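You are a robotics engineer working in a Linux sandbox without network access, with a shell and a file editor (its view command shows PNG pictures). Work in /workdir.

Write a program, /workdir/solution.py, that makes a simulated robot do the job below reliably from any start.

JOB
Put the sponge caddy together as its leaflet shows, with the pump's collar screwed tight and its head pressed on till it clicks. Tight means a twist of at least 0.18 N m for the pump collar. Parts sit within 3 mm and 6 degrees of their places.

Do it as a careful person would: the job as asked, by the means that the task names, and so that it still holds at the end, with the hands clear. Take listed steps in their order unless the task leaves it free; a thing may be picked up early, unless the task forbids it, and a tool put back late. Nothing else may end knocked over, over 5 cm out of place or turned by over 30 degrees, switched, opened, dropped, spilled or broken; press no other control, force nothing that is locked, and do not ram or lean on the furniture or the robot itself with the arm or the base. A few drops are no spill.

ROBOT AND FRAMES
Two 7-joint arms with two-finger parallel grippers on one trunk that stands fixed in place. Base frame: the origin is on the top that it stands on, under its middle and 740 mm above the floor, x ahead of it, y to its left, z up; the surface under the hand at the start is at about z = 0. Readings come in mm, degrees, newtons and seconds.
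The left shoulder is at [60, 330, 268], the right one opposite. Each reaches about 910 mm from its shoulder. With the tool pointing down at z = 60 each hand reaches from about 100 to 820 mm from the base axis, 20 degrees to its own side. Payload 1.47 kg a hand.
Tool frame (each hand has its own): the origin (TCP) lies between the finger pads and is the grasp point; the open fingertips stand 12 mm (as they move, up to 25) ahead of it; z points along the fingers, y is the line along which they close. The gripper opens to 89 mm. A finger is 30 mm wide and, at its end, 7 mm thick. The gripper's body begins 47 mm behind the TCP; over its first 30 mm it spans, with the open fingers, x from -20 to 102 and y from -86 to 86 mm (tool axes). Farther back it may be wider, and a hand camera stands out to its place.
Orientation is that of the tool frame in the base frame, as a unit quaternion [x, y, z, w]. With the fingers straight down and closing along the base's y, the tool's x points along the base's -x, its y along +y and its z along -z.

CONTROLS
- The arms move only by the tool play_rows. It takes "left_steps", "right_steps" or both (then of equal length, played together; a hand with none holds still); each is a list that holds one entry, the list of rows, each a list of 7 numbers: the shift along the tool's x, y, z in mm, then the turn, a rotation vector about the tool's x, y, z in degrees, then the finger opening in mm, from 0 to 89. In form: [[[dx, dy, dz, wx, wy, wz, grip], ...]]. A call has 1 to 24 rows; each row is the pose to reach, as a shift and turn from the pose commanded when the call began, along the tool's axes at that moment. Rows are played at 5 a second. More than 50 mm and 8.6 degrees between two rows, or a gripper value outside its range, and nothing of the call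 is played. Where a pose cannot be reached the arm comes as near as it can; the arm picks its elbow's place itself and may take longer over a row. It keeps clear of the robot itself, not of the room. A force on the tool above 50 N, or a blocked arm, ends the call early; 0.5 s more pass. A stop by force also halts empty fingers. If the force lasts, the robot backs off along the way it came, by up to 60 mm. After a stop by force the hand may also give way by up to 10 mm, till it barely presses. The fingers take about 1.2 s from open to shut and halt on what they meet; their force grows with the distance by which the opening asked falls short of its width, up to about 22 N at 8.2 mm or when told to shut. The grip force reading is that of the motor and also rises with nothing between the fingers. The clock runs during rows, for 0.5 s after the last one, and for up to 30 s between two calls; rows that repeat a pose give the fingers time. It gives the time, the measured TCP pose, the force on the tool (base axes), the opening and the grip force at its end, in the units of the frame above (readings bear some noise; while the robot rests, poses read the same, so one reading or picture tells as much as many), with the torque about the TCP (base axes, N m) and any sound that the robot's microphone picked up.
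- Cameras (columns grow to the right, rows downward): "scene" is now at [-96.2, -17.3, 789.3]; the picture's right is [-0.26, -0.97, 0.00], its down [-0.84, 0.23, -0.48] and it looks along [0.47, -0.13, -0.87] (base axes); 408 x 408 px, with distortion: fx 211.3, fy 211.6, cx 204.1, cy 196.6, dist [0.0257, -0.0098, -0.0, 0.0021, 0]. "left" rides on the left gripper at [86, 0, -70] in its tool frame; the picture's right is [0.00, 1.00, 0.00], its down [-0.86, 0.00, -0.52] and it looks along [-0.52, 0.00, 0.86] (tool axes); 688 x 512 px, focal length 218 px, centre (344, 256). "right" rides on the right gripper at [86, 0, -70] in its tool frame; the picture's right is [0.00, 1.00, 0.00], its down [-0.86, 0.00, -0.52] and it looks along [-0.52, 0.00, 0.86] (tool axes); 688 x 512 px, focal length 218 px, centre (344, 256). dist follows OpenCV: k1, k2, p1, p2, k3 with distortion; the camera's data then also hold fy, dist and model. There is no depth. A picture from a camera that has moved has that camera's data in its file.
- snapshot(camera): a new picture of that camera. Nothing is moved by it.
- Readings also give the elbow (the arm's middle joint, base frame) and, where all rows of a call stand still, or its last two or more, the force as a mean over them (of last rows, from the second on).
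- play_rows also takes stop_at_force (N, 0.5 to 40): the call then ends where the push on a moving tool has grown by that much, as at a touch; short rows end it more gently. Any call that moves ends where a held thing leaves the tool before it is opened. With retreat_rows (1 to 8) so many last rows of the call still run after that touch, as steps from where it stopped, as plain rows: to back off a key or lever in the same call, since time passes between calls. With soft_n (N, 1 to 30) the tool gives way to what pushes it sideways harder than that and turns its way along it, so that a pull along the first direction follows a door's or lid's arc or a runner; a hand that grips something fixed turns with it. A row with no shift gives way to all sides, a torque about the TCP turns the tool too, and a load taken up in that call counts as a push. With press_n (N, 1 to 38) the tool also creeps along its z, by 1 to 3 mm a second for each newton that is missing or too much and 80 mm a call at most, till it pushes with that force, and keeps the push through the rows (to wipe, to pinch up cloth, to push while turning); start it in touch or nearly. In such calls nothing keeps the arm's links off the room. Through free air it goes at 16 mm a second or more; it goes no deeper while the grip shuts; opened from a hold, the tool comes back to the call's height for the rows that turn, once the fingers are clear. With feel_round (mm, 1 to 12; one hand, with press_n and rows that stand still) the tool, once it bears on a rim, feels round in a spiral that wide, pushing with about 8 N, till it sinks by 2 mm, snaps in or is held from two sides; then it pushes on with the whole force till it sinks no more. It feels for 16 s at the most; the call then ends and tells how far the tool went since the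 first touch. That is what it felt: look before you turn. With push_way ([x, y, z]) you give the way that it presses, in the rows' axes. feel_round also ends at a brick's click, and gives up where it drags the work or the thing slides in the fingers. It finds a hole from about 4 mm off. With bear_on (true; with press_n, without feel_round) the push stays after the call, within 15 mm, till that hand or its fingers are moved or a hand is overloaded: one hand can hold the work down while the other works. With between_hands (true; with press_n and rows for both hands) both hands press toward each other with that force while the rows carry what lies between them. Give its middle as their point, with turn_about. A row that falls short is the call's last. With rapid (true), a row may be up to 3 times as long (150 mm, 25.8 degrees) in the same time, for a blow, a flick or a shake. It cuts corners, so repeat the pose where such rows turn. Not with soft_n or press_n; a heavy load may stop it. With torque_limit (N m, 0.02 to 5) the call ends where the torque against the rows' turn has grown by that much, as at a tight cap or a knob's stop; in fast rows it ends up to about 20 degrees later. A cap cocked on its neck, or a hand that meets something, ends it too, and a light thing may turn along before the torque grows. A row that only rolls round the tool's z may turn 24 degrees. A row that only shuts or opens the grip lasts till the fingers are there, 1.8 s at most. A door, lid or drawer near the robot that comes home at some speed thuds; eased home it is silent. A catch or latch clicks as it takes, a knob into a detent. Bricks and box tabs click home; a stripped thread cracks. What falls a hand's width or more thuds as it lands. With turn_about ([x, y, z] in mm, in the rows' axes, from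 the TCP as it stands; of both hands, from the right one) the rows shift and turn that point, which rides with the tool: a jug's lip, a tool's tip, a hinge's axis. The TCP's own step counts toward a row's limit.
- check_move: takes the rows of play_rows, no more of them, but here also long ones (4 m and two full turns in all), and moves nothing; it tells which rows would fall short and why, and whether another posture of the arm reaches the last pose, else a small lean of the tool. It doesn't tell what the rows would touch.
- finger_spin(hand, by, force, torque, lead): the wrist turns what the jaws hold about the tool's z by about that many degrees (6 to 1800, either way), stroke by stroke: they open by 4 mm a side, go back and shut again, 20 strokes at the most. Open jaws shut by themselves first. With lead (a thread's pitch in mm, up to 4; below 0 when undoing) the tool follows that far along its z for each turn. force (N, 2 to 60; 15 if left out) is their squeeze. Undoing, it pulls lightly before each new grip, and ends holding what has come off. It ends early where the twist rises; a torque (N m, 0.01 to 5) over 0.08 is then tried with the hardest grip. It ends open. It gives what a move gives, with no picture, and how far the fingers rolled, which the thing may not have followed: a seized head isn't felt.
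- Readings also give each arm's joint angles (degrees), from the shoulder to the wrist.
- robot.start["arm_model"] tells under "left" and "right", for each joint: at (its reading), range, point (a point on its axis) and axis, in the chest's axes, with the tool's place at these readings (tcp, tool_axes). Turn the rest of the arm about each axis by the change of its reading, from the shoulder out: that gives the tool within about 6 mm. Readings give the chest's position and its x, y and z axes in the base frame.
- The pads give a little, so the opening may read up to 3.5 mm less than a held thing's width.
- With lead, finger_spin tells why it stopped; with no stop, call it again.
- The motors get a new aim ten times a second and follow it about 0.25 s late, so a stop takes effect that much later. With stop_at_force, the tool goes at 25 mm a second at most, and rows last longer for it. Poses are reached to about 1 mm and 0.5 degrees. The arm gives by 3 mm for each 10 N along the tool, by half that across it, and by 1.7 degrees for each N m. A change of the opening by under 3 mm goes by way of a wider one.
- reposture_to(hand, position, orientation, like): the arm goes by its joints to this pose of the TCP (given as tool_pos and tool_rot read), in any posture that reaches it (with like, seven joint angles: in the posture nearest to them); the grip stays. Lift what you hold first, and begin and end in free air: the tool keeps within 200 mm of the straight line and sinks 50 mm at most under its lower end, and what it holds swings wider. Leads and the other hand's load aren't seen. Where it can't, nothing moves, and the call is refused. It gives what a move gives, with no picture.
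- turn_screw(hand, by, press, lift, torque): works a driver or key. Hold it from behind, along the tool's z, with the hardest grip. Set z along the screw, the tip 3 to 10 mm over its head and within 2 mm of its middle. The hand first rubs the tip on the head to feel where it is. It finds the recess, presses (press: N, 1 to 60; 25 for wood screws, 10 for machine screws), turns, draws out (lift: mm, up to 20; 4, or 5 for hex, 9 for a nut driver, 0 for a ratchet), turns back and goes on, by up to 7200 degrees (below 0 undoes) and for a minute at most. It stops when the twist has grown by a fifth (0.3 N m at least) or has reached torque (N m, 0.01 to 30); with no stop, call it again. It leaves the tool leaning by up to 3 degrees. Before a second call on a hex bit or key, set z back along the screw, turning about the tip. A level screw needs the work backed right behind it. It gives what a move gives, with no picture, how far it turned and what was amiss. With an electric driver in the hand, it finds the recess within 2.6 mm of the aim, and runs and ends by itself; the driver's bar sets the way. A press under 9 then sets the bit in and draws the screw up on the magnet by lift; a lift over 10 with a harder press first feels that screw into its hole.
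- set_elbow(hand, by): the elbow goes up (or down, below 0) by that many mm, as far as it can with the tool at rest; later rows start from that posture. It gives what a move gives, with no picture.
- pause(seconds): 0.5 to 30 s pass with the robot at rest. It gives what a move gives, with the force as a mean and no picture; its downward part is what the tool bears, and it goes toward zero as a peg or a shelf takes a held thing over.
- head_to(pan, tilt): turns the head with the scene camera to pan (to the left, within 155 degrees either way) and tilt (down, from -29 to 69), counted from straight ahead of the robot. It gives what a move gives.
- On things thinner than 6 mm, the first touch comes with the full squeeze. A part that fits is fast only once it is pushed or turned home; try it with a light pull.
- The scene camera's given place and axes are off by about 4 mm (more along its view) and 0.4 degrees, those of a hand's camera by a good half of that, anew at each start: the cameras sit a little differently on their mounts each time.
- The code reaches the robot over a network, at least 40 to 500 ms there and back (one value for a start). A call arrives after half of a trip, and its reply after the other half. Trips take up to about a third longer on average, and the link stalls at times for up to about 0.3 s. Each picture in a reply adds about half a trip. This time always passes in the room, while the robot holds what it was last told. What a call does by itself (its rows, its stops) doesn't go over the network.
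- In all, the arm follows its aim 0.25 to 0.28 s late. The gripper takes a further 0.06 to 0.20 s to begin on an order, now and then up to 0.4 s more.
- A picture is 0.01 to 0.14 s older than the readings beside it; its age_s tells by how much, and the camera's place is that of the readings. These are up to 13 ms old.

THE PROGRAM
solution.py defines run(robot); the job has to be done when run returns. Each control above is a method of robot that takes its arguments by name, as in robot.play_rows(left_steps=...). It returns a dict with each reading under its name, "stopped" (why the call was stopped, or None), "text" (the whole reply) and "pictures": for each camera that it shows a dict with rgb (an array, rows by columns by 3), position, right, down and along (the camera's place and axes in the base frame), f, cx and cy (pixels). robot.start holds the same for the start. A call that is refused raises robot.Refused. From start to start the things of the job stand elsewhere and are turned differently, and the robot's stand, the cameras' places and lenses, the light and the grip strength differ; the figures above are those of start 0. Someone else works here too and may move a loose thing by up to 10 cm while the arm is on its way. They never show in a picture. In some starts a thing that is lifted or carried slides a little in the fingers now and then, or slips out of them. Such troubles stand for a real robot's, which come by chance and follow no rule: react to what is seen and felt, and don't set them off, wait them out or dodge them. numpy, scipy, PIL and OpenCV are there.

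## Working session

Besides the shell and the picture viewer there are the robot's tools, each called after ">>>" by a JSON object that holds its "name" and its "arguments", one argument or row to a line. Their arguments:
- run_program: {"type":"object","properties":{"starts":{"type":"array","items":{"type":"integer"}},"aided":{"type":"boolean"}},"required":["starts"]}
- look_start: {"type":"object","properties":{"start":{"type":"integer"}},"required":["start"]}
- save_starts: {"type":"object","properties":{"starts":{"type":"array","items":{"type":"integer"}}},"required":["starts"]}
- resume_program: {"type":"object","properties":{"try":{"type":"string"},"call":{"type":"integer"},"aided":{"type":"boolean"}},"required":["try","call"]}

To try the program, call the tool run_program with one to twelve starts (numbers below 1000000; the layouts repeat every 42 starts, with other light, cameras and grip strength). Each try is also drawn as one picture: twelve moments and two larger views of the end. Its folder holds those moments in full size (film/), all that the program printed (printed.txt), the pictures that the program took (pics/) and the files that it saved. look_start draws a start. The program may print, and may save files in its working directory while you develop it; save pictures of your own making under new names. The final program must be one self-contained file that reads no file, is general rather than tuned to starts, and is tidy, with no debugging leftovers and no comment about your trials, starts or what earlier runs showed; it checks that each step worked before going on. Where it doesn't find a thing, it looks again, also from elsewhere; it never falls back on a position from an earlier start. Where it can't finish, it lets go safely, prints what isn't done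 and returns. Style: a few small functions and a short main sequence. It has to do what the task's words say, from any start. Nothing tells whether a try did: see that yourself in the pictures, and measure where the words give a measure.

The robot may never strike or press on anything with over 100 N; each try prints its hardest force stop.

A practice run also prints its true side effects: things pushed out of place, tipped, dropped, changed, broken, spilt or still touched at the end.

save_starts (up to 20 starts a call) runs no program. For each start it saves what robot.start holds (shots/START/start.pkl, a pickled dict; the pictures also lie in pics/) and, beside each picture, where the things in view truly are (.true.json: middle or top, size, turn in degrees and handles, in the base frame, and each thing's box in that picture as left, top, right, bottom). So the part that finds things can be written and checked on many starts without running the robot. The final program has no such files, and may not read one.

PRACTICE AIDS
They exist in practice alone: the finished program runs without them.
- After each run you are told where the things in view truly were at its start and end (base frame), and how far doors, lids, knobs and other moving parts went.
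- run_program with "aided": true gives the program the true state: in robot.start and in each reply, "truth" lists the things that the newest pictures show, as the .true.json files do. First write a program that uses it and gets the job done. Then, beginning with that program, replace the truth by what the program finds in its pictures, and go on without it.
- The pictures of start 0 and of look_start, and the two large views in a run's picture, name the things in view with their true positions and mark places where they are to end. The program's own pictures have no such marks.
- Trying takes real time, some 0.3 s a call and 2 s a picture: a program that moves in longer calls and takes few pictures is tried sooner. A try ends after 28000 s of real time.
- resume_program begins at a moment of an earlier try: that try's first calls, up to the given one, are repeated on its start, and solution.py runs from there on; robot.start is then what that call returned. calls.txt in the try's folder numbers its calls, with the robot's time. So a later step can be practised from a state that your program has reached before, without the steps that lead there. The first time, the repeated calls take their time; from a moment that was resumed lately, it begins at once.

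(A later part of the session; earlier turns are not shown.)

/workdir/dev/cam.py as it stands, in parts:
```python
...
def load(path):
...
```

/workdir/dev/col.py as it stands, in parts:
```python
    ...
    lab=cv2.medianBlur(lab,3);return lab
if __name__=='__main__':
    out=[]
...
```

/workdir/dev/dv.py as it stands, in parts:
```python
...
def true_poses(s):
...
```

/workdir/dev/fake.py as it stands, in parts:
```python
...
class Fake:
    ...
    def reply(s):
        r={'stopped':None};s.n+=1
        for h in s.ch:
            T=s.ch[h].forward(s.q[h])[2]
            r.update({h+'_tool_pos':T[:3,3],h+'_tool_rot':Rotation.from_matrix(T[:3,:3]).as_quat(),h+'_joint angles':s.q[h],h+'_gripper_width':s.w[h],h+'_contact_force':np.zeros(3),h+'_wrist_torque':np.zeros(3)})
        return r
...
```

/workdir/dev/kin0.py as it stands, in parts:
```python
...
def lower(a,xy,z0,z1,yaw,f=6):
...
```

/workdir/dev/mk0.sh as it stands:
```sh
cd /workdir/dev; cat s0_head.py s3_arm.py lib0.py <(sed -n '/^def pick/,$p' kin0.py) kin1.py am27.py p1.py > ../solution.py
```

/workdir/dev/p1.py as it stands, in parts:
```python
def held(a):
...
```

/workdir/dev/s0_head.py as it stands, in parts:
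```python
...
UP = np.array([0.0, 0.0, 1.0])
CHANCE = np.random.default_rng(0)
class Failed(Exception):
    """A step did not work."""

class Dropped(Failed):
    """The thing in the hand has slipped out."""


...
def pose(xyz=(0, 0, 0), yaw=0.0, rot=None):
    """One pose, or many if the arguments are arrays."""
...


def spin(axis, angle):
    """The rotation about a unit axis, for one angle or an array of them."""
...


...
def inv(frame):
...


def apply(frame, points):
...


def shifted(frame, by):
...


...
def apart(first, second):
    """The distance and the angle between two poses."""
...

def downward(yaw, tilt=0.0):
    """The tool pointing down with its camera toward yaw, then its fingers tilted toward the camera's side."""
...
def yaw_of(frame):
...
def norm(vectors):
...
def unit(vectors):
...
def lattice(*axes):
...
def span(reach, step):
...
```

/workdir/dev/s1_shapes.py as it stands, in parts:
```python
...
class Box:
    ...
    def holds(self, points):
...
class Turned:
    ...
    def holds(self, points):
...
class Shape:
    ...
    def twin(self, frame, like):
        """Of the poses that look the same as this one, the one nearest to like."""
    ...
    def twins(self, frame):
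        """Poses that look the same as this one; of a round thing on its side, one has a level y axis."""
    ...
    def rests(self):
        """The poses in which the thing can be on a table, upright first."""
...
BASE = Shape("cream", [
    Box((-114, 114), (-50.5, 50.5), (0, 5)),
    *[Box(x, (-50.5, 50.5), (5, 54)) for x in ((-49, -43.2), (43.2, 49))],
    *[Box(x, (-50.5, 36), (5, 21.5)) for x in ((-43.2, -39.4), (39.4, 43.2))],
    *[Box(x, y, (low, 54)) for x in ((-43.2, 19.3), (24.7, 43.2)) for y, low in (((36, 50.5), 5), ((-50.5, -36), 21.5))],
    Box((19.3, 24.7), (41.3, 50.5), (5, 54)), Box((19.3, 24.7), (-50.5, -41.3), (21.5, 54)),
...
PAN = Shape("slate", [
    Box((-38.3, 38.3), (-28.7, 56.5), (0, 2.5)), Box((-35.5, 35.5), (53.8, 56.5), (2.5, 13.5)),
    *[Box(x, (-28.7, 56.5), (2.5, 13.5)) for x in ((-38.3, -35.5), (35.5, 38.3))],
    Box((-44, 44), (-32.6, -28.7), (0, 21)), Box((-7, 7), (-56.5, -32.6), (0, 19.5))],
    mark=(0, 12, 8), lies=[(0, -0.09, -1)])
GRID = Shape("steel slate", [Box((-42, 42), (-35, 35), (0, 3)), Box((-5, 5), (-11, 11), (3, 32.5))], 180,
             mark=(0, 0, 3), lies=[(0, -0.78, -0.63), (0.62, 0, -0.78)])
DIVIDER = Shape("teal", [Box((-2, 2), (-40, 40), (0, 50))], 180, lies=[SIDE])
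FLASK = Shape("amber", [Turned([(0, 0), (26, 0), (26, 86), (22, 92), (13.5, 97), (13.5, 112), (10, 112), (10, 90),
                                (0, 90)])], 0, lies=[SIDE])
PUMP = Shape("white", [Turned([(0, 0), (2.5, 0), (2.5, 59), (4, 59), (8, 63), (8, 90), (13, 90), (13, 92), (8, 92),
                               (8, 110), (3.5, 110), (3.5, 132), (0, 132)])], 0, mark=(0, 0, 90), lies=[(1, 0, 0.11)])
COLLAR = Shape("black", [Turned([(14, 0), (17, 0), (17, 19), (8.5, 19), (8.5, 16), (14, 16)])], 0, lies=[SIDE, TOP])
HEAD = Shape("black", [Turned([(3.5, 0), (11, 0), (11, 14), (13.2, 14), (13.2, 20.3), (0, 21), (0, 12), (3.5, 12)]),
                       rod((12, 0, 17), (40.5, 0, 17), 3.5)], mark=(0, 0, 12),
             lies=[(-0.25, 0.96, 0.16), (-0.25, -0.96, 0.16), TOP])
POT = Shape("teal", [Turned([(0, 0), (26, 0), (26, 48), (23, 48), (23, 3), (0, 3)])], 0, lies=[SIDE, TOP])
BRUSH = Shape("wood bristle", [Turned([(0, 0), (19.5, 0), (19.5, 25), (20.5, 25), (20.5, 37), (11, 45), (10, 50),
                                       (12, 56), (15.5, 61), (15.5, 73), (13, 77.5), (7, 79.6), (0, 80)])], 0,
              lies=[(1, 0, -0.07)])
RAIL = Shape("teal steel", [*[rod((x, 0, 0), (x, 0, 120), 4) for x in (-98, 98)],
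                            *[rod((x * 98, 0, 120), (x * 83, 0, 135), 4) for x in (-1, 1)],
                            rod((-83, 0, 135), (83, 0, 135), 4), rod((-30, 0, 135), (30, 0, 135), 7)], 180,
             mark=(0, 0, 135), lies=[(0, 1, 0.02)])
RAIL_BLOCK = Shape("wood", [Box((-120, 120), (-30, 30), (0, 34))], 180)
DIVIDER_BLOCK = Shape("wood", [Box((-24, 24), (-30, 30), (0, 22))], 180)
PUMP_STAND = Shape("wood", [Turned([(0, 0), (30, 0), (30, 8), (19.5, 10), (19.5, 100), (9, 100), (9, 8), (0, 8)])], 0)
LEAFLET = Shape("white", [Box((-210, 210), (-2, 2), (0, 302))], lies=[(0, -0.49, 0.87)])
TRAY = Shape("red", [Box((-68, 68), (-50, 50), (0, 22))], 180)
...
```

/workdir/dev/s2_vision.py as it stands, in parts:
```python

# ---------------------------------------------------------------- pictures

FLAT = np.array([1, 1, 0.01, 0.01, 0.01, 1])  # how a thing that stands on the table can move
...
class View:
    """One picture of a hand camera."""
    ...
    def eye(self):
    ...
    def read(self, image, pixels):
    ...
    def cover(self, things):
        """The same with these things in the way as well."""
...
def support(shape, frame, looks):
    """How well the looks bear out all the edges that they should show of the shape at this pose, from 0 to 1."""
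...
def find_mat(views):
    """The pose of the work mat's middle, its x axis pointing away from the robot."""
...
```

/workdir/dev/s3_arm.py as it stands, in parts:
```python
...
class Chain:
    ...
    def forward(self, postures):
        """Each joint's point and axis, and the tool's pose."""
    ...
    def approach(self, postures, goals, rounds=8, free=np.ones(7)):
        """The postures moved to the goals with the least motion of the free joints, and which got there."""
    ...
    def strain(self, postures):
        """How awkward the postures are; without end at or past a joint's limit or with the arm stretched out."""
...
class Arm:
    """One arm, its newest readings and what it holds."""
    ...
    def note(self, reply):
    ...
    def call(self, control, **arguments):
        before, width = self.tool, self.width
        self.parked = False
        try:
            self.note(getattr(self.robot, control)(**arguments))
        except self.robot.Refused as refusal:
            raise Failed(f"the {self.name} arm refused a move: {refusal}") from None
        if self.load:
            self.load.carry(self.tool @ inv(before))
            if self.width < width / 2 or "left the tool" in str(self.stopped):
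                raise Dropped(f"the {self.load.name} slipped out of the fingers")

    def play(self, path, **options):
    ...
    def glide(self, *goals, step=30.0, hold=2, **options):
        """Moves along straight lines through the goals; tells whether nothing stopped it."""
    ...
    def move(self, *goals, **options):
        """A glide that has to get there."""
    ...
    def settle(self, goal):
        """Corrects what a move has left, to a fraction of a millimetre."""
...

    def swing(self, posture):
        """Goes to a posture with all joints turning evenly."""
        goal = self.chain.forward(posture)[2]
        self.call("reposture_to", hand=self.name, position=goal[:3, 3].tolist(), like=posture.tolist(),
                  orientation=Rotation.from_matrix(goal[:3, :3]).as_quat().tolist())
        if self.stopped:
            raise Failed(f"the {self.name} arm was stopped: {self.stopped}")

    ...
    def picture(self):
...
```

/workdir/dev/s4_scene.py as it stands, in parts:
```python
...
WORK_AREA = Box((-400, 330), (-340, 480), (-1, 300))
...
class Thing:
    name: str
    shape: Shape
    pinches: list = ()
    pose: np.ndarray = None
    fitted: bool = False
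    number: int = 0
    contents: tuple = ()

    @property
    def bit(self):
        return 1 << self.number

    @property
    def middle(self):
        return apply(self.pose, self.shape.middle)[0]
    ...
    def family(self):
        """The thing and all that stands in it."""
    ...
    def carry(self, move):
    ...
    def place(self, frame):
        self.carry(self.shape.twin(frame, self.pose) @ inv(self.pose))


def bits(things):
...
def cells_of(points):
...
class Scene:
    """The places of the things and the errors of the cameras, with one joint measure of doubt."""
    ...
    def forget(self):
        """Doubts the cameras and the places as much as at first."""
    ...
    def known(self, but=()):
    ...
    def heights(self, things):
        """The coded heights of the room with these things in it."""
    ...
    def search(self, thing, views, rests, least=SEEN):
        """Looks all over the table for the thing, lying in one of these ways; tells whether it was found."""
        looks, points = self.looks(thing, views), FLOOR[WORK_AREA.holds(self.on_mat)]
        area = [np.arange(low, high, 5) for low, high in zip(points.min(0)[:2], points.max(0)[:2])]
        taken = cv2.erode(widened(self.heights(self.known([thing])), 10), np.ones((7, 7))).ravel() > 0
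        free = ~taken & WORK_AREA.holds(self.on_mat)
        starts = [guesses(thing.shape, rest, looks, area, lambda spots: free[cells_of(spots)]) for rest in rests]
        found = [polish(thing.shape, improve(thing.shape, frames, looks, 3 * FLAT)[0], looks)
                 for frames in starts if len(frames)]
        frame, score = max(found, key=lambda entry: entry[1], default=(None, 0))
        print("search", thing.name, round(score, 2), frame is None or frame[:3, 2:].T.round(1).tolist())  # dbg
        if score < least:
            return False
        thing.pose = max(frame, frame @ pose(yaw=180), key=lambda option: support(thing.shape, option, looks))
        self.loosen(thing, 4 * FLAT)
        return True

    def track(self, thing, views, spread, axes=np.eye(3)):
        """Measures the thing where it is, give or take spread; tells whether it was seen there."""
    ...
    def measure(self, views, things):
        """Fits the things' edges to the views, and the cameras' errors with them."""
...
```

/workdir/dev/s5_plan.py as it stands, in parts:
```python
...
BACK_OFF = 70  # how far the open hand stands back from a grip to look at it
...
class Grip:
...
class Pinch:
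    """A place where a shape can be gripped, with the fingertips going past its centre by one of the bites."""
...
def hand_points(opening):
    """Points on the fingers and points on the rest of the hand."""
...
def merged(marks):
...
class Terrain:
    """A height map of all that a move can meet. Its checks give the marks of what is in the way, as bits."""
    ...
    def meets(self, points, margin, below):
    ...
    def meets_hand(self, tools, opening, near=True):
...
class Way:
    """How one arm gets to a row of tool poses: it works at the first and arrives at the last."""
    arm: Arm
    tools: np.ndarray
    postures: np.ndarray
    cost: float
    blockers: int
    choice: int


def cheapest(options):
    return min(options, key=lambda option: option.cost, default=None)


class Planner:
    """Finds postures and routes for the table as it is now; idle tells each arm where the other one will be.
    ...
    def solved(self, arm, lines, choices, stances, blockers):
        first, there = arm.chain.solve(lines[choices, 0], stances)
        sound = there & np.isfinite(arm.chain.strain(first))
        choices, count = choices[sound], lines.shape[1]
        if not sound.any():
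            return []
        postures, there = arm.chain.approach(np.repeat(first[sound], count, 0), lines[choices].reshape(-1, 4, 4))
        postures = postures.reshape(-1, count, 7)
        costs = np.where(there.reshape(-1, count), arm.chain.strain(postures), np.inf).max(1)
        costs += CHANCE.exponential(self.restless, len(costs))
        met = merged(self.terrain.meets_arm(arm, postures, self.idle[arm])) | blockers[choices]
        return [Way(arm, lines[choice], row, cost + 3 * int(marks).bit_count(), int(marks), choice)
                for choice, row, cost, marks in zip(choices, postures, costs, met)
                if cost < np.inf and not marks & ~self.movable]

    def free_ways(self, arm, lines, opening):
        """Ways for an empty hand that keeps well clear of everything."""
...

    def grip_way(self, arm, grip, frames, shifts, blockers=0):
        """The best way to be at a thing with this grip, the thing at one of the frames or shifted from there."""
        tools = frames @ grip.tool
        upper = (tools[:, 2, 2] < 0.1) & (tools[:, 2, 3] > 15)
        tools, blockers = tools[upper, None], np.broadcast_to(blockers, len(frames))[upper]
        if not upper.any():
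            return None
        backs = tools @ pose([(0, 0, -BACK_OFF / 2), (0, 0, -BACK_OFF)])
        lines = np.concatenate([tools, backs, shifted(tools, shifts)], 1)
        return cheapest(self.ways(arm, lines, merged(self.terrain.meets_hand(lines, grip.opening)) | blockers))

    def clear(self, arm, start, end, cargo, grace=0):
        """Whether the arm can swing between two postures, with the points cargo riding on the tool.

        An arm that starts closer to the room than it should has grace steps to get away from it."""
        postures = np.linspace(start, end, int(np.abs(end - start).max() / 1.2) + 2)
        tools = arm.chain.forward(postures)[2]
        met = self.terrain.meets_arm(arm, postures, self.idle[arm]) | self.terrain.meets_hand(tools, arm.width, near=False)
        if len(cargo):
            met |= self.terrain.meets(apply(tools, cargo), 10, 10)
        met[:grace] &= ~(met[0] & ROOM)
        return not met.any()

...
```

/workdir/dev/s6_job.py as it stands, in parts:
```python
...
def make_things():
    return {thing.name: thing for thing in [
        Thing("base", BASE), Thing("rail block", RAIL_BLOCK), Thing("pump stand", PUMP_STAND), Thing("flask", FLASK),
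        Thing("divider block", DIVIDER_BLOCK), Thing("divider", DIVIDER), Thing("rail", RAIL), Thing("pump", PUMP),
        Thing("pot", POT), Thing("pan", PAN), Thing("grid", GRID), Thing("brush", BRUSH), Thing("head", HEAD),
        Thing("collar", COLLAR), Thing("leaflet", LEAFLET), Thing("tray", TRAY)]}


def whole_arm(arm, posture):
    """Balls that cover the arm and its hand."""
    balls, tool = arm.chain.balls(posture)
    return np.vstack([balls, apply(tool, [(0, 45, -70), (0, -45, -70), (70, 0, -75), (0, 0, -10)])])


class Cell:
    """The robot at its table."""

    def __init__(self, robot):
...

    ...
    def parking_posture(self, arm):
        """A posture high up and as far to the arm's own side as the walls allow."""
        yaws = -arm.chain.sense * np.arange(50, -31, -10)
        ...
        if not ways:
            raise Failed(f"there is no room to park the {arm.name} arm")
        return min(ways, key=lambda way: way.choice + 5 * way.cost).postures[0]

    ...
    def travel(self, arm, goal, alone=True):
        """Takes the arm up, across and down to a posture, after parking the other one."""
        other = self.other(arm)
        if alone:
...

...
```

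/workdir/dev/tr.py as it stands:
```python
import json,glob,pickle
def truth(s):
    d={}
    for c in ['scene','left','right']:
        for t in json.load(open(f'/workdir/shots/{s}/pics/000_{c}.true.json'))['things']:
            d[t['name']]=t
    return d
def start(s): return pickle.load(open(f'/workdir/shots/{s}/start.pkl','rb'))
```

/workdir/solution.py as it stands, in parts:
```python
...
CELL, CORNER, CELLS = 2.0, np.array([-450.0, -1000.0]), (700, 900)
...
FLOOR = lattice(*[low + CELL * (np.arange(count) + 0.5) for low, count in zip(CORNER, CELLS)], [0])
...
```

```bash
cd /workdir/dev; python3 - <<'E'
s=open('s5_plan.py').read()
s=s.replace('''        postures, there = arm.chain.approach(np.repeat(first[sound], count, 0), lines[choices].reshape(-1, 4, 4))
        postures = postures.reshape(-1, count, 7)
        costs = np.where(there.reshape(-1, count), arm.chain.strain(postures), np.inf).max(1)
        costs += CHANCE.exponential(self.restless, len(costs))
''','''        postures, costs = [first[sound]], CHANCE.exponential(self.restless, len(choices))
        for goals in np.swapaxes(lines[choices, 1:], 0, 1):
            moved, there = arm.chain.approach(postures[-1], goals, 5)
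            postures.append(moved)
            costs[~there] = np.inf
        postures = np.stack(postures, 1)
        costs += arm.chain.strain(postures).max(1)
''').replace("choices, count = choices[sound], lines.shape[1]","choices = choices[sound]")
old=s[s.index('    def grip_way('):s.index('    def clear(')]
new='''    def grip_ways(self, arm, grip, frames, shifts, blockers=0):
        """Ways to hold a thing at one of the frames: the grip, two poses behind it, and the grip shifted."""
        tools = frames @ grip.tool
        upper = (tools[:, 2, 2] < 0.1) & (tools[:, 2, 3] > 12 + 50 * np.abs(tools[:, 2, 1]))
        tools, blockers = tools[upper, None], np.broadcast_to(blockers, len(frames))[upper]
        if not upper.any():
            return []
        backs = tools @ pose([(0, 0, -BACK_OFF / 2), (0, 0, -BACK_OFF)])
        lines = np.concatenate([tools, backs, shifted(tools, shifts)], 1)
        return self.ways(arm, lines, merged(self.terrain.meets_hand(lines, grip.opening)) | blockers)

'''
s=s.replace(old,new)
s=s.replace('''def cheapest(options):
    return min(options, key=lambda option: option.cost, default=None)


''','')
s=s.replace('''"""How one arm gets to a row of tool poses: it works at the first and arrives at the last."""''','''"""How one arm gets along a line of tool poses, the first of which is where it does its work."""''')
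open('s5_plan.py','w').write(s)
E
cat > s6_cell.py <<'E'


# ---------------------------------------------------------------- moving and looking

STATIONS = [(-20, 250, 90), (-20, 130, -90), (-20, -60, 90), (-20, -170, -90)]  # x, y and yaw over the mat
X, Y = (1, 0, 0), (0, 1, 0)


def make_things():
    """All things on the table, those that are easiest to tell first."""
    return {thing.name: thing for thing in [
        Thing("flask", FLASK, [Pinch((0, 0, 72), Y, 52, (12,))]),
        Thing("pot", POT, [Pinch((0, 0, 38), Y, 52, (9, 4)), Pinch((0, 0, 24), Y, 52, (12, 4), 1, False)]),
        Thing("rail block", RAIL_BLOCK),
        Thing("rail", RAIL, [Pinch((0, 0, 135), Y, 14, (12, 6), about=X, lean=30)]),
        Thing("pump stand", PUMP_STAND),
        Thing("pump", PUMP, [Pinch((0, 0, 104), Y, 16, (9, 5, 1))]),
        Thing("base", BASE),
        Thing("divider", DIVIDER, [Pinch((0, 0, 40), X, 4, (12, 5)), Pinch((0, 0, 43), Y, 80, (-4, -6), 2)]),
        Thing("divider block", DIVIDER_BLOCK),
        Thing("tray", TRAY),
        Thing("leaflet", LEAFLET),
        Thing("brush", BRUSH, [Pinch((0, 0, 67), Y, 31, (18, 12, 4))]),
        Thing("pan", PAN, [Pinch((0, -49.5, 10), X, 14, (8, 3, -2)),
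                           *[Pinch((x, y, 8), X, 3, (3,), 2, False) for x in (-37, 37) for y in (-10, 30)],
                           Pinch((0, 55, 8), Y, 3, (3,), 2, False)]),
        Thing("grid", GRID, [Pinch((0, 0, 22), X, 10, (15, 7)), Pinch((0, 0, 22), Y, 22, (15, 7), 0.5),
                             Pinch((0, 0, 1.5), Y, 70, (10, 0), 2, False)]),
        Thing("collar", COLLAR, [Pinch((0, 0, 10), Y, 34, (8, 2, -4))]),
        Thing("head", HEAD, [Pinch((0, 0, 17), Y, 26.4, (15, 8, 2)), Pinch((13.6, 0, 17), X, 53.7, (8, 2), 2, False)])]}


HOLDERS = {"rail": ("rail block", 4), "pump": ("pump stand", 10), "divider": ("divider block", 5)}  # and how high


def whole_arm(arm, posture):
    """Balls that cover the arm and its hand."""
    balls, tool = arm.chain.balls(posture)
    return np.vstack([balls, apply(tool, [(0, 45, -70), (0, -45, -70), (70, 0, -75), (0, 0, -10)])])


class Cell:
    """The robot at its table."""

    def __init__(self, robot):
        self.arms = self.left, self.right = [Arm(robot, name) for name in ("left", "right")]
        self.things, self.setbacks = make_things(), 0
        views = [View(robot.start["pictures"][arm.name], arm.camera, arm.width) for arm in self.arms]
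        self.scene = Scene(self.arms, list(self.things.values()), find_mat(views))
        self.parking = {arm: self.parking_posture(arm) for arm in self.arms}

    def other(self, arm):
        return self.right if arm is self.left else self.left

    def parking_posture(self, arm):
        """A posture high up and as far to the arm's own side as the walls allow."""
        yaws = -arm.chain.sense * np.arange(50, -31, -10)
        tools = pose(arm.chain.shoulder + spin(UP, yaws) @ (290, 0, 270), rot=downward(yaws))
        ways = Planner(Terrain(self.scene), {arm: np.full((1, 3), 9e3)}).free_ways(arm, tools[:, None], 89)
        if not ways:
            raise Failed(f"there is no room to park the {arm.name} arm")
        return min(ways, key=lambda way: way.choice + 5 * way.cost).postures[0]

    def planner(self, without=(), movable=()):
        idle = {self.other(arm): whole_arm(arm, self.parking[arm]) for arm in self.arms}
        return Planner(Terrain(self.scene, without), idle, bits(movable), 0.7 * self.setbacks)

    def park(self, arm):
        if not arm.parked:
            self.travel(arm, self.parking[arm], alone=False)
            arm.parked = True

    def travel(self, arm, goal, alone=True):
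        """Takes the arm up, across and down to a posture, after parking the other one."""
        other = self.other(arm)
        if alone:
            self.park(other)
        cargo = apply(inv(arm.tool) @ arm.load.pose, arm.load.shape.hull) if arm.load else ()
        route = Planner(Terrain(self.scene), {arm: whole_arm(other, other.posture)}).route(arm, goal, cargo)
        rise = (arm.chain.forward(route[0])[2] - arm.chain.forward(arm.posture)[2])[2, 3]
        if rise > 1:
            arm.move(shifted(arm.tool, rise * UP), step=15 if arm.load else 30, hold=0)
        for posture in route[1:]:
            arm.swing(posture)
        arm.move(arm.chain.forward(goal)[2])

    def views_from(self, place, yaws):
        """Two pictures side by side, with the hand above a place and its camera toward one of the yaws."""
        shifts = np.array(sorted(lattice(span(90, 30), span(90, 30), [0, 60]), key=norm))[:, None]
        lines = pose(place + shifts, rot=downward(yaws)).reshape(-1, 1, 4, 4) @ pose([(0, -40, 0), (0, 40, 0)])
        planner = self.planner()
        ways = [way for arm in self.arms for way in planner.free_ways(arm, lines, 89)]
        for way in sorted(ways, key=lambda way: way.cost + norm(shifts[way.choice // len(yaws), 0]) / 60
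                          + 0.7 * way.arm.parked)[:20:4]:
            try:
                self.travel(way.arm, way.postures[0])
                if way.arm.opening < 89:
                    way.arm.grip(89)
                first = way.arm.picture()
                way.arm.move(way.tools[1])
                return [first, way.arm.picture()]
            except Failed as trouble:
                print(trouble)
        return []

    def survey(self, turn=0):
        """Pictures of the whole work area."""
        mat = self.scene.mat
        return [view for x, y, yaw in STATIONS
                for view in self.views_from(apply(mat, (x, y, 305))[0], np.array([yaw_of(mat) + yaw + turn]))]

    def take_stock(self):
        """Finds every thing, and measures the cameras' errors on the way."""
        views = []
        for turn in (0, 180, 90):
            views += self.survey(turn)
            for thing in self.things.values():
                if thing.pose is None and self.discover(thing, views) and thing.pinches:
                    self.scene.measure(views, [thing])
            if all(thing.pose is not None for thing in self.things.values() if thing.pinches):
                break
        self.scene.forget()
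        self.scene.measure(views, [thing for thing in self.scene.known() if thing.shape not in (LEAFLET, TRAY)])

    def discover(self, thing, views):
        """Looks for a thing in its holder or standing on the table; tells whether it was found."""
        for part, (holder, height) in HOLDERS.items():
            part, holder = self.things[part], self.things[holder]
            if thing is part and holder.pose is not None:
                part.pose = shifted(holder.pose, height * UP)
            elif thing is holder and part.pose is not None:
                holder.pose = shifted(part.pose, -height * UP)
            elif thing is part:
                return self.scene.search(part, views, [pose(height * UP)])
        if thing.shape is LEAFLET:
            return self.scene.search(thing, views, LEAFLET.rests[1:], 0)
        return thing.pose is not None or self.scene.search(thing, views, thing.shape.rests[:1])

    def find(self, thing):
        """Looks for a thing that is not where it was, however it lies: round about there, then everywhere."""
        place, views = np.append(thing.middle[:2], 240), []
        for looking in ([lambda: self.views_from(place, np.arange(0, 360, 30))] * 1 + [self.survey]):
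            views += looking()
            if self.scene.search(thing, views, thing.shape.rests) and self.scene.track(thing, views, 3 * FLAT):
                return
        raise Failed(f"the {thing.name} was not found")
E
cat > s7_job.py <<'E'


# ---------------------------------------------------------------- handling the parts

IN_HAND = np.array([3, 0.5, 3, 0.6, 4, 0.8])  # how a thing can shift in the fingers, along and about the tool's axes
FREE = np.array([2.0, 2, 2, 2, 2, 2])


@dataclass
class Seat:
    """Where a thing goes: poses in the frame of its parent, or of the table, and the shifts from which it enters."""
    parent: Thing
    places: np.ndarray
    entries: list
    push: float = 4

    @property
    def origin(self):
        return self.parent.pose if self.parent else np.eye(4)

    def frames(self, shape):
        return np.vstack([shape.twins(self.origin @ place) for place in self.places])

    def nearest(self, thing):
        frames = [thing.shape.twin(self.origin @ place, thing.pose) for place in self.places]
        return min(frames, key=lambda frame: sum(apart(frame, thing.pose)))

    def shifts(self):
        return self.entries @ self.origin[:3, :3].T


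@dataclass
class Transfer:
    grip: Grip
    take: Way
    leave: Way

    @property
    def cost(self):
        return self.grip.cost + self.take.cost + self.leave.cost + 0.3 * self.take.arm.parked


class Fitter(Cell):
    """Picks parts up and puts them in their seats."""

    def loose(self, but=None):
        """The parts that may be set aside."""
        return [thing for thing in self.scene.known([but])
                if thing.pinches and not thing.fitted and thing.name not in HOLDERS]

    def leave_ways(self, planner, arm, grip, thing, seat):
        frames, entry = seat.frames(thing.shape), seat.shifts()[0]
        cargo = apply(shifted(frames[:, None], [entry * share for share in (0, 0.5, 1)]), thing.shape.hull)
        own = bits(self.things["base"].family() + [seat.parent]) if seat.parent else 0
        blockers = merged(planner.terrain.meets(cargo, 2, -1)) & ~own
        return planner.grip_ways(arm, grip, frames, [entry, entry + 20 * UP], blockers)

    def transfer(self, thing, seat):
        """The best way to take the thing to the seat in one grip, if there is any."""
        planner, best = self.planner(thing.family(), self.loose(thing)), None
        for grip in thing.grips:
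            if best and best.cost < grip.cost + 1.2:
                break
            for arm in self.arms if grip.firm or not seat.parent else ():
                takes = planner.grip_ways(arm, grip, thing.shape.twins(thing.pose), [40 * UP])
                leaves = takes and self.leave_ways(planner, arm, grip, thing, seat)
                if leaves and not (best and best.cost < Transfer(grip, takes[0], leaves[0]).cost):
                    best = Transfer(grip, takes[0], leaves[0])
        return best

    def free_seats(self, thing, avoid):
        """Roomy places on the table, away from the points to avoid, for each way in which the thing can stay there."""
        taken = (self.scene.heights(self.scene.known([thing])).ravel() > 0) | ~SPARE_AREA.holds(self.scene.on_mat)
        taken[cells_of(avoid)] = True
        room = CELL * cv2.distanceTransform(np.uint8(~taken).reshape(CELLS), cv2.DIST_L2, 5).ravel()
        room -= norm(thing.shape.size[:2] if thing.shape.period else thing.shape.size[:1]) / 2
        reaches = np.array([norm((FLOOR - arm.chain.shoulder)[:, :2]) for arm in self.arms])
        merit = np.minimum(room, 50) - 0.2 * np.sum(np.abs(reaches - reaches.clip(280, 600)), 0)
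        merit -= 0.02 * norm(FLOOR - thing.middle) + 9e3 * (room < 8)
        spots = []
        for _ in range(4):
            spots.append(FLOOR[merit.argmax()])
            merit[norm(FLOOR - spots[-1]) < 60] -= 100
        for rest in thing.shape.rests[thing.name in HOLDERS:]:
            yaws = np.arange(0, thing.shape.period or 1 if rest[2, 2] > 0.99 else 360, 30)
            centred = shifted(rest, -apply(rest, thing.shape.middle)[0] * (1, 1, 0))
            yield Seat(None, (pose(np.array(spots)[:, None], yaws) @ centred).reshape(-1, 4, 4), [8 * UP], 3)

    def advance(self, thing, seat):
        """Takes the thing to its seat, or does one thing that has to be done before that can be."""
        plan = self.transfer(thing, seat)
        if plan:
            self.carry_out(thing, seat, plan)
        else:
            self.set_aside(thing, np.zeros((0, 3)))

    def set_aside(self, thing, avoid, depth=0):
        print("set aside", thing.name)  # dbg
        for seat in self.free_seats(thing, avoid):
            plan = self.transfer(thing, seat)
            if plan:
                return self.carry_out(thing, seat, plan, depth)
        raise Failed(f"no hand can get hold of the {thing.name}")

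    def carry_out(self, thing, seat, plan, depth=0):
        print("plan", thing.name, plan.take.arm.name, f"grip {plan.grip.cost:.1f} cost {plan.cost:.1f}", *[(round(np.degrees(np.arccos(-w.tools[0][2, 2].clip(-1, 1)))), w.postures[0].round().astype(int).tolist(), w.blockers) for w in (plan.take, plan.leave)])  # dbg
        cargo = apply(plan.leave.tools[[0, -2]] @ inv(plan.grip.tool), thing.shape.hull).reshape(-1, 3)
        if self.make_room([plan.take, plan.leave], cargo, depth) and self.take(thing, plan):
            self.put(plan.take.arm, seat)

    def make_room(self, ways, cargo=np.zeros((0, 3)), depth=0):
        """Tells whether the ways are free; if not, sets one thing aside that is in them."""
        blockers = [thing for thing in self.loose() if any(way.blockers & thing.bit for way in ways)]
        if blockers and depth > 2:
            raise Failed(f"the {blockers[0].name} is in the way")
        if blockers:
            points = np.vstack([cargo, *[apply(way.tools, np.vstack(hand_points(70))).reshape(-1, 3) for way in ways]])
            self.set_aside(blockers[0], points[points[:, 2] < 130], depth + 1)
        return not blockers

    def reach_for(self, thing, way, opening, alone=True):
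        """Looks at the thing from just behind the grip and brings the fingers round it; false if it has moved."""
        arm, expected = way.arm, thing.pose
        self.travel(arm, way.postures[2], alone)
        arm.grip(opening)
        if not self.scene.track(thing, [arm.picture()], 3 * FLAT):
            raise Missing(thing)
        distance, angle = apart(expected, thing.pose)
        if distance > 4 or angle > 5:
            return False
        goal, behind = thing.pose @ inv(expected) @ way.tools[[0, 2]]
        arm.move(behind, goal @ pose((0, 0, -0.5 * BACK_OFF)), hold=0)
        if not arm.glide(goal, step=5, stop_at_force=5) or apart(arm.tool, goal)[0] > 3:
            arm.move(behind)
            raise Failed(f"the fingers met something at the {thing.name}")
        arm.settle(goal)
        return True

    def take(self, thing, plan):
        arm = plan.take.arm
        if not self.reach_for(thing, plan.take, plan.grip.opening):
            return False
        arm.grip(0)
        print("gripped", thing.name, arm.width, arm.force)  # dbg
        if not max(plan.grip.width - 4, 1) < arm.width < plan.grip.width + 3:
            self.withdraw(arm, plan.grip.opening)
            raise Failed(f"the fingers did not get hold of the {thing.name}")
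        arm.load = thing
        return True

    @staticmethod
    def withdraw(arm, opening):
        arm.load = None
        arm.grip(opening)
        arm.move(arm.tool @ pose((0, 0, -BACK_OFF)), step=15)

    def line_up(self, arm, seat, shift):
        """Looks at the held thing and its seat, and brings the thing to the shift from there; gives how far that was."""
        thing, views = arm.load, [arm.picture()]
        if seat.parent and not self.scene.track(seat.parent, views, 2 * FLAT):
            raise Missing(seat.parent)
        if not any(self.scene.track(thing, views, scale * IN_HAND, arm.tool[:3, :3]) for scale in (1, 3)):
            raise Failed(f"the {thing.name} is not seen in the fingers")
        goal = shifted(seat.nearest(thing), seat.origin[:3, :3] @ shift) @ inv(thing.pose) @ arm.tool
        distance = apart(arm.tool, goal)[0]
        arm.move(shifted(goal, (arm.tool - goal)[2, 3].clip(0, 2) * UP), step=10)
        return goal, distance

    def insert(self, arm, seat, miss):
        """Pushes the held thing home from just outside its seat; tells whether it got there."""
        thing, inward = arm.load, -unit(seat.shifts()[-1])
        for shift in seat.entries:
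            goal = self.line_up(arm, seat, shift)[0]
            arm.settle(shifted(goal, miss))
            home = shifted(seat.nearest(thing) @ inv(thing.pose) @ arm.tool, miss)
            ...
E
```

```text
(no output)
```

```bash
cd /workdir/dev; rm s6_job.py; python3 - <<'E'
s=open('s7_job.py').read()
s=s[:s.index('    def line_up(')]
s+='''    def look_at_caddy(self, views, part):
        """Measures the base, and the part if it is one that stands in it."""
        base = self.things["base"]
        if not any(self.scene.track(base, views, spread * FLAT) for spread in (2, 8)):
            raise Missing(base, "is no longer where it was")
        if part is not base:
            self.scene.track(part, views, FLAT)

    def line_up(self, arm, seat):
        """Looks at the held thing and its seat; gives the pose of the tool that has the thing in the seat."""
        thing, views = arm.load, [arm.picture()]
        if seat.parent in self.things["base"].family():
            self.look_at_caddy(views, seat.parent)
        elif seat.parent:
            self.scene.track(seat.parent, views, 2 * FLAT)
        if not any(self.scene.track(thing, views, scale * IN_HAND, arm.tool[:3, :3]) for scale in (1, 3)):
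            print(f"the {thing.name} is hard to see in the fingers")
        return seat.nearest(thing) @ inv(thing.pose) @ arm.tool

    def insert(self, arm, seat, miss):
        """Brings the held thing from above its entry home, aiming off by miss; tells whether it got there."""
        shifts, home = seat.shifts(), self.line_up(arm, seat)
        for last, shift in zip([shifts[0] + ABOVE, *shifts], shifts):
            if not arm.glide(shifted(home, last), shifted(home, shift), step=5, stop_at_force=5):
                return False
            home = shifted(self.line_up(arm, seat), miss)
            arm.settle(shifted(home, shift))
        outward = unit(shifts[-1])
        arm.glide(shifted(home, -outward * (0.5 + 0.5 * seat.push)), step=4, stop_at_force=seat.push)
        print("insert", arm.load.name, (arm.tool - home)[:3, 3].round(1), arm.force, arm.stopped, arm.heard)  # dbg
        return (arm.tool - home)[:3, 3] @ outward < 1.8

    def put(self, arm, seat):
        """Sets the held thing in the seat, lets go and looks at it."""
        thing = arm.load
        grip = Grip(inv(thing.pose) @ arm.tool, arm.width, 0, True)
        ways = self.leave_ways(self.planner(), arm, grip, thing, seat)
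        if not ways:
            raise Failed(f"the {thing.name} cannot be set there with this grip")
        self.travel(arm, ways[0].postures[-1])
        for doubt in (0, 0, 0.6, 0.8):
            if self.insert(arm, seat, doubt * CHANCE.normal(size=3) * (1, 1, 0)):
                break
            above = shifted(seat.nearest(thing) @ inv(thing.pose) @ arm.tool, seat.shifts()[0])
            arm.move(above, shifted(above, ABOVE), step=10)
        else:
            raise Failed(f"the {thing.name} does not go in")
        arm.ease()
        self.withdraw(arm, grip.opening)
        thing.place(seat.nearest(thing))
        views = [arm.picture()]
        if seat.parent in self.things["base"].family():
            self.inspect(thing, seat, views)

    def inspect(self, thing, seat, views):
        """Counts the thing as fitted if the views show it in its seat."""
        self.look_at_caddy(views, seat.parent)
        thing.place(seat.nearest(thing))
        seated = thing.pose
        if not any(self.scene.track(thing, views, scale * FREE) for scale in (1, 3)):
            raise Missing(thing, "is not seen in its seat")
        if norm(thing.middle - apply(seated, thing.shape.middle))[0] > 2.5 or apart(seated, thing.pose)[1] > 4.5:
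            raise Failed(f"the {thing.name} does not sit right")
        thing.pose, thing.fitted = seated, True
        seat.parent.contents += (thing,)

    def set_down(self, arm):
        """Gets rid of what the hand holds, on the first free seat that it reaches."""
        grip = Grip(inv(arm.load.pose) @ arm.tool, arm.width, 0, True)
        for seat in self.free_seats(arm.load, np.zeros((0, 3))):
            if self.leave_ways(self.planner(), arm, grip, arm.load, seat):
                return self.put(arm, seat)
        raise Failed(f"there is no place to set the {arm.load.name} down")

    def persist(self, action):
        """Repeats an action until it tells that it is done, looking for what has gone missing in between."""
        self.setbacks = 0
        for _ in range(30):
            try:
                for thing in self.things.values():
                    if thing.lost:
                        self.find(thing)
                if action():
                    return
            except Failed as trouble:
                self.setbacks += 1
                if self.setbacks > 7:
                    raise
                print(f"{trouble}; trying again")
        raise Failed("the work does not get on")
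'''
s=s.replace('''        """Takes the thing to its seat, or does one thing that has to be done before that can be."""
        plan = self.transfer(thing, seat)
        if plan:
            self.carry_out(thing, seat, plan)
        else:
            self.set_aside(thing, np.zeros((0, 3)))
''','''        """Takes the thing to its seat, or does one thing that has to come first; tells whether it is fitted."""
        holder = next((arm for arm in self.arms if arm.load), None)
        if holder and holder.load is thing and self.setbacks % 3 != 2:
            self.put(holder, seat)
        elif holder:
            self.set_down(holder)
        elif plan := self.transfer(thing, seat):
            self.carry_out(thing, seat, plan)
        else:
            self.set_aside(thing, np.zeros((0, 3)))
        return thing.fitted
''')
s=s.replace("raise Missing(thing)\n","raise Missing(thing, \"is no longer where it was\")\n")
s=s.replace('''        for rest in thing.shape.rests[thing.name in HOLDERS:]:
''','''        if thing.name in HOLDERS:
            holder, height = self.things[HOLDERS[thing.name][0]], HOLDERS[thing.name][1]
            yield Seat(holder, [pose(height * UP)], [(holder.shape.high[2] - height + 4) * UP])
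        for rest in thing.shape.rests[thing.name in HOLDERS:]:
''')
s=s.replace("[entry, entry + 20 * UP]","[entry, entry + ABOVE]")
s=s.replace("FREE = np.array([2.0, 2, 2, 2, 2, 2])\n","FREE = np.full(6, 2.0)\nABOVE = 20 * UP  # from where the hand first looks at a seat's entry\nSPARE_AREA = Box((-300, 175), (-320, 335), (-1, 1))  # on the mat: where parts may be set aside\n")
s=s.replace("return self.entries @ self.origin","return np.array(self.entries) @ self.origin")
open('s7_job.py','w').write(s)

s=open('s0_head.py').read()
s=s.replace('''class Dropped(Failed):
    """The thing in the hand has slipped out."""
''','''class Missing(Failed):
    """A thing has to be looked for."""

    def __init__(self, thing, why):
        super().__init__(f"the {thing.name} {why}")
        thing.lost = True
''')
open('s0_head.py','w').write(s)
s=open('s3_arm.py').read()
s=s.replace('''                raise Dropped(f"the {self.load.name} slipped out of the fingers")
''','''                dropped, self.load = self.load, None
                raise Missing(dropped, "slipped out of the fingers")
''')
s=s.replace('''    def swing(self, posture):''','''    def ease(self):
        """Gives way to what presses on the tool."""
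        if norm(self.force) > 3:
            self.move(shifted(self.tool, 0.3 * self.force))

    def swing(self, posture):''')
open('s3_arm.py','w').write(s)
s=open('s4_scene.py').read()
s=s.replace("    fitted: bool = False\n","    fitted: bool = False\n    lost: bool = False  # its pose is then where it was last\n")
s=s.replace('''        self.carry(self.shape.twin(frame, self.pose) @ inv(self.pose))
''','''        if self.pose is None:
            self.pose = frame
        self.carry(self.shape.twin(frame, self.pose) @ inv(self.pose))
''')
s=s.replace('''        thing.pose = max(frame, frame @ pose(yaw=180), key=lambda option: support(thing.shape, option, looks))
''','''        thing.place(max(frame, frame @ pose(yaw=180), key=lambda option: support(thing.shape, option, looks)))
''')
s=s.replace('''        looks, points = self.looks(thing, views), FLOOR[WORK_AREA.holds(self.on_mat)]
''','''        others, points = self.known(thing.family()), FLOOR[WORK_AREA.holds(self.on_mat)]
        looks = [(view, view.cover(others)) for view in views]
''').replace("self.heights(self.known([thing])), 10)","self.heights(others), 10)")
open('s4_scene.py','w').write(s)
s=open('s6_cell.py').read()
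s=s.replace("ways = [way for arm in self.arms for way in planner.free_ways(arm, lines, 89)]","ways = [way for arm in self.arms if not arm.load for way in planner.free_ways(arm, lines, 89)]")
s=s.replace('''            if self.scene.search(thing, views, thing.shape.rests) and self.scene.track(thing, views, 3 * FLAT):
                return
''','''            if self.scene.search(thing, views, thing.shape.rests) and self.scene.track(thing, views, 3 * FLAT):
                thing.lost = False
                return
''')
open('s6_cell.py','w').write(s)
E
cat > s8_main.py <<'E'


# ---------------------------------------------------------------- the job

LEAFLET_STEPS = {  # for each part: what it goes into, its place there, the shifts to line it up at, and the push (N)
    "pan": ("base", (0, -22, 5.8), [(0, -89, 0.8)], 4),
    "grid": ("base", (0, 0, 21.5), [36 * UP], 4),
    "divider": ("base", (22, 0, 25), [32 * UP], 4),
    "flask": ("base", (-81.5, 0, 8), [30 * UP], 4),
    "pump": ("flask", (0, 0, 22), [95 * UP, 36 * UP], 4),
    "collar": ("pump", (0, 0, 83), [54 * UP, 30 * UP], 4),
    "head": ("pump", (0, 0, 119.7), [16 * UP], 22),
    "pot": ("base", (81.5, 0, 8), [30 * UP], 4),
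    "brush": ("pot", (0, 0, 3), [49 * UP], 4),
    "rail": ("base", (0, 40.6, 5), [34 * UP], 4)}
STEADYING = [Grip(pose((0, 0, 68), rot=downward(0, -tilt)) @ pose((0, 0, -8)), 56, abs(tilt - 55) / 10, True)
             for tilt in (55, 65, 48)]  # on the flask, from its side, with the camera under the hand
SCREWING = Grip(pose((0, 0, 27), rot=downward(0)), 34, 0, True)  # on the collar


class Assembler(Fitter):
    """Follows the leaflet."""

    def seat(self, name):
        parent, place, entries, push = LEAFLET_STEPS[name]
        return Seat(self.things[parent], [pose(place)], entries, push)

    def screwing_ways(self, flask, collar, movable):
        """The best pair of ways: one hand to steady the flask at its pose, the other to turn the collar at its pose."""
        planner, pairs = self.planner([self.things[name] for name in ("flask", "pump", "collar")], movable), []
        holds = [(way.cost + grip.cost, way) for grip in STEADYING for arm in self.arms
                 for way in planner.grip_ways(arm, grip, FLASK.twins(flask), [0 * UP])]
        for cost, hold in sorted(holds, key=lambda entry: entry[0]):
            if pairs and cost > min(pairs, key=lambda entry: entry[0])[0] - 0.5:
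                break
            arm = self.other(hold.arm)
            facing = np.degrees(np.arctan2(*hold.tools[0, 1::-1, 2]))
            tools = pose(collar[:3, 3], facing + np.array([0, -15, 15])) @ SCREWING.tool
            lines = tools[:, None] @ pose([(0, 0, -back) for back in (0, 35, BACK_OFF, 0, 0)], np.array([0, 0, 0, 35, -35]))
            planner.idle[arm] = whole_arm(hold.arm, hold.postures[0])
            turns = planner.ways(arm, lines, merged(planner.terrain.meets_hand(lines, SCREWING.opening)))
            pairs += [(cost + turn.cost + 0.3 * turn.choice, hold, turn) for turn in turns]
        return min(pairs, key=lambda entry: entry[0], default=(np.inf, None, None))

    def tighten(self):
        """Screws the collar down while the other hand keeps the flask from turning; tells whether it is tight."""
        flask, collar = self.things["flask"], self.things["collar"]
        cost, hold, turn = self.screwing_ways(flask.pose, collar.pose, self.loose())
        if not hold:
            raise Failed("the two hands do not both get to the flask")
        print("screw", round(cost, 1), hold.arm.name, hold.postures[0].round(), turn.postures[0].round(), hold.blockers)  # dbg
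        if not self.make_room([hold, turn]) or not self.reach_for(flask, hold, STEADYING[0].opening):
            return False
        hold.arm.grip(0)
        self.reach_for(collar, turn, SCREWING.opening, alone=False)
        reply = turn.arm.robot.finger_spin(hand=turn.arm.name, by=900, force=30, torque=0.3, lead=3)
        print(reply["text"][:1500], list(reply))
        turn.arm.note(reply)
        self.withdraw(turn.arm, SCREWING.opening)
        self.travel(turn.arm, self.parking[turn.arm], alone=False)
        self.withdraw(hold.arm, STEADYING[0].opening)
        collar.pose = shifted(collar.pose, -6 * UP)
        return True


def run(robot):
    cell = Assembler(robot)
    cell.take_stock()
    for name in LEAFLET_STEPS:
        print("=====", name)  # dbg
        cell.persist(lambda: cell.advance(cell.things[name], cell.seat(name)))
        if name == "collar":
            cell.persist(cell.tighten)
    for arm in cell.arms:
        cell.park(arm)
E
cat > t11.py <<'E'
from fake import *
th=make_things()
for n,t in th.items():
    if t.pinches:
        t0=time.time();g=t.grips
        print(n,len(g),round(time.time()-t0,1),[(round(np.degrees(np.arccos(-x.tool[2,2].clip(-1,1)))),round(x.tool[2,3]),round(x.width)) for x in g[:200]][:9],sorted({round(np.degrees(np.arccos(-x.tool[2,2].clip(-1,1)))) for x in g}))
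E
python3 t11.py
```

```text
flask 19 0.1 [(0, 82, 52), (15, 82, 52), (15, 82, 52), (30, 81, 52), (30, 81, 52), (45, 79, 52), (45, 79, 52), (60, 77, 52), (60, 77, 52)] [0, 15, 30, 45, 60, 75, 90, 105, 120, 135]
pot 92 0.1 [(0, 51, 52), (15, 51, 52), (15, 51, 52), (0, 56, 52), (30, 50, 52), (30, 50, 52), (0, 34, 52), (15, 56, 52), (15, 56, 52)] [0, 15, 30, 45, 60, 75, 90, 105, 120, 135, 150, 165]
rail 42 0.1 [(30, 147, 14), (30, 147, 14), (45, 144, 14), (15, 148, 14), (15, 148, 14), (45, 144, 14), (30, 152, 14), (30, 152, 14), (60, 142, 14)] [0, 15, 30, 45, 60, 75, 90, 105, 120, 135, 150]
pump 25 0.0 [(0, 120, 16), (15, 120, 16), (15, 120, 16), (0, 124, 16), (30, 118, 16), (30, 118, 16), (15, 124, 16), (15, 124, 16), (0, 128, 16)] [0, 15, 30, 45, 60, 75]
divider 77 0.1 [(0, 53, 4), (15, 52, 4), (15, 52, 4), (0, 60, 4), (30, 51, 4), (30, 51, 4), (15, 59, 4), (15, 59, 4), (45, 49, 4)] [0, 15, 30, 45, 60, 75, 90, 105, 120, 135, 150, 165]
brush 51 0.1 [(0, 74, 31), (15, 74, 31), (15, 74, 31), (0, 80, 31), (30, 73, 31), (30, 73, 31), (15, 79, 31), (15, 79, 31), (0, 88, 31)] [0, 15, 30, 45, 60, 75, 90, 105, 120]
pan 174 0.2 [(0, 27, 14), (0, 27, 14), (15, 27, 14), (15, 27, 14), (0, 32, 14), (0, 32, 14), (30, 25, 14), (30, 25, 14), (15, 32, 14)] [0, 15, 30, 45, 60, 75, 90, 105, 120, 135, 150, 165]
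grid 98 0.1 [(0, 32, 10), (15, 32, 10), (15, 32, 10), (0, 32, 22), (0, 40, 10), (30, 31, 10), (30, 31, 10), (15, 32, 22), (15, 32, 22)] [0, 15, 30, 45, 60, 75, 90, 105, 120, 135, 150, 165]
collar 69 0.1 [(0, 27, 34), (15, 26, 34), (15, 26, 34), (0, 33, 34), (30, 24, 34), (30, 24, 34), (15, 32, 34), (15, 32, 34), (0, 39, 34)] [0, 15, 30, 45, 60, 75, 90, 105, 120, 135, 150, 165]
head 230 0.2 [(0, 27, 26), (0, 27, 26), (15, 27, 26), (15, 27, 26), (15, 27, 26), (15, 27, 26), (0, 34, 26), (0, 34, 26), (30, 26, 26)] [0, 15, 30, 45, 60, 75, 90, 105, 120, 135, 150, 165]
```

```bash
cd /workdir/dev; cat > off.py <<'E'
"""whole job on the kinematic stand-in with perfect sight"""
import os
os.environ['OMP_NUM_THREADS']=os.environ['OPENBLAS_NUM_THREADS']='1'
import dv
from fake import *
import io,contextlib,traceback
class F2(Fake):
    want=30
    def play_rows(s,**kw):
        r=super().play_rows(**kw)
        for h in s.w:
            if s.w[h]==0: s.w[h]=s.held.setdefault(h,s.want)
            elif h+'_steps' in kw: s.held.pop(h,None)
        r=s.reply()
        if 'torque_limit' in kw: 
            for h in s.w: r[h+'_wrist_torque']=np.array([0,0,0.4])
        return r
    def finger_spin(s,**k): return dict(s.reply(),text='')
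    def pause(s,**k): return s.reply()
Scene.track=lambda *a,**k: True
Arm.picture=lambda s: None
_take=Fitter.take
def take(self,thing,plan): self.left.robot.want=plan.grip.width;return _take(self,thing,plan)
Fitter.take=take
def layout(s):
    TP=true_poses(s);M=room(s)
    for p,(h,z) in HOLDERS.items(): TP.setdefault(h,shifted(TP[p],-z*UP))
    c=[(t['centre'],t['yaw']) for cam in('scene','left','right') for t in json.load(open(f'/workdir/shots/{s}/pics/000_{cam}.true.json'))['things'] if t['name']=='leaflet' and apply(inv(M),t['centre'])[0,1]<300]
    c=pose((*c[0][0][:2],0),c[0][1]) if c else M@pose((292,0,0),-90)
    TP['leaflet']=c@pose((0,-92,0))@LEAFLET.rests[1];TP['tray']=M@pose((-85,395,0))
    return TP
def stock(self):
    for n,f in layout(self.left.robot.s).items(): self.things[n].pose=f
Cell.take_stock=stock
def one(s,verbose=False):
    f=F2(s);f.s=s;f.held={};buf=io.StringIO();t=time.time();res='ok'
    try:
        with contextlib.redirect_stdout(buf): run(f)
    except Failed as e: res='FAILED '+str(e)
    except Exception: res=traceback.format_exc()
    L=buf.getvalue().split('\n');open(f'/tmp/off_{s}.txt','w').write(buf.getvalue())
    if verbose: print('\n'.join(l for l in L if l.strip() and not l.startswith(('    settle','gripped','insert'))))
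    step='';ev=[]
    for l in L:
        if l.startswith('====='): step=l[6:]
        elif l.startswith('set aside'): ev.append(f'{step}>{l[10:]}')
        elif 'LIMIT' in l: ev.append(step+':LIMIT')
        elif 'trying again' in l: ev.append(step+':'+l[:-14][-28:])
        elif 'not done' in l.lower(): res=l
    costs=[float(l.split('cost ')[1].split()[0]) for l in L if l.startswith('plan')]
    print(s,res,step if res!='ok' else '',f'{time.time()-t:.0f}s',f.n,'maxcost',max(costs,default=0),list(dict.fromkeys(ev))[:8],flush=True)
if __name__=='__main__':
    v='-v' in sys.argv
    for s in [int(a) for a in sys.argv[1:] if a!='-v']: one(s,v)
E
python3 off.py -v 27
```

```text
===== pan
set aside pan
plan pan left grip 2.0 cost 2.4 (0, [74, 58, 0, 61, 0, 61, -14], 0) (0, [64, 30, 0, 112, 0, 39, 4], 0)
plan pan left grip 1.7 cost 2.7 (15, [66, 49, 0, 76, 2, 71, 6], 0) (15, [62, 22, 0, 124, -27, 30, -94], 0)
===== grid
plan grid right grip 1.0 cost 2.8 (15, [-8, 2, 0, 159, 41, 5, 127], 0) (15, [38, 12, 0, 134, -17, 45, -39], 0)
there is no free route for the right arm; trying again
plan grid right grip 1.0 cost 3.3 (15, [-8, 2, 0, 159, 41, 5, -53], 0) (15, [29, 4, 0, 148, 33, 24, -90], 0)
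there is no free route for the right arm; trying again
plan grid right grip 1.0 cost 3.0 (15, [-8, 2, 0, 159, 41, 5, -53], 0) (15, [38, 12, 0, 134, -17, 45, 141], 0)
there is no free route for the right arm; trying again
plan grid right grip 1.6 cost 3.7 (15, [-9, 0, 0, 160, 35, 6, -49], 0) (15, [38, 11, 0, 133, -16, 47, 140], 0)
there is no free route for the right arm; trying again
plan grid right grip 1.0 cost 3.5 (15, [-8, 2, 0, 159, 41, 5, 127], 0) (15, [38, 12, 0, 134, -17, 45, -39], 0)
there is no free route for the right arm; trying again
plan grid right grip 1.0 cost 4.2 (15, [-8, 2, 0, 159, 41, 5, 127], 0) (15, [3, 14, 35, 133, -27, 48, -32], 0)
there is no free route for the right arm; trying again
plan grid right grip 1.0 cost 4.6 (15, [-8, 2, 0, 159, 41, 5, -53], 0) (15, [38, 12, 0, 134, -17, 45, 141], 0)
there is no free route for the right arm; trying again
plan grid right grip 1.0 cost 3.1 (15, [-8, 2, 0, 159, 41, 5, -53], 0) (15, [38, 12, 0, 134, -17, 45, 141], 0)
27 FAILED there is no free route for the right arm grid 21s 61 maxcost 4.6 ['pan>pan', 'grid:free route for the right arm']
```

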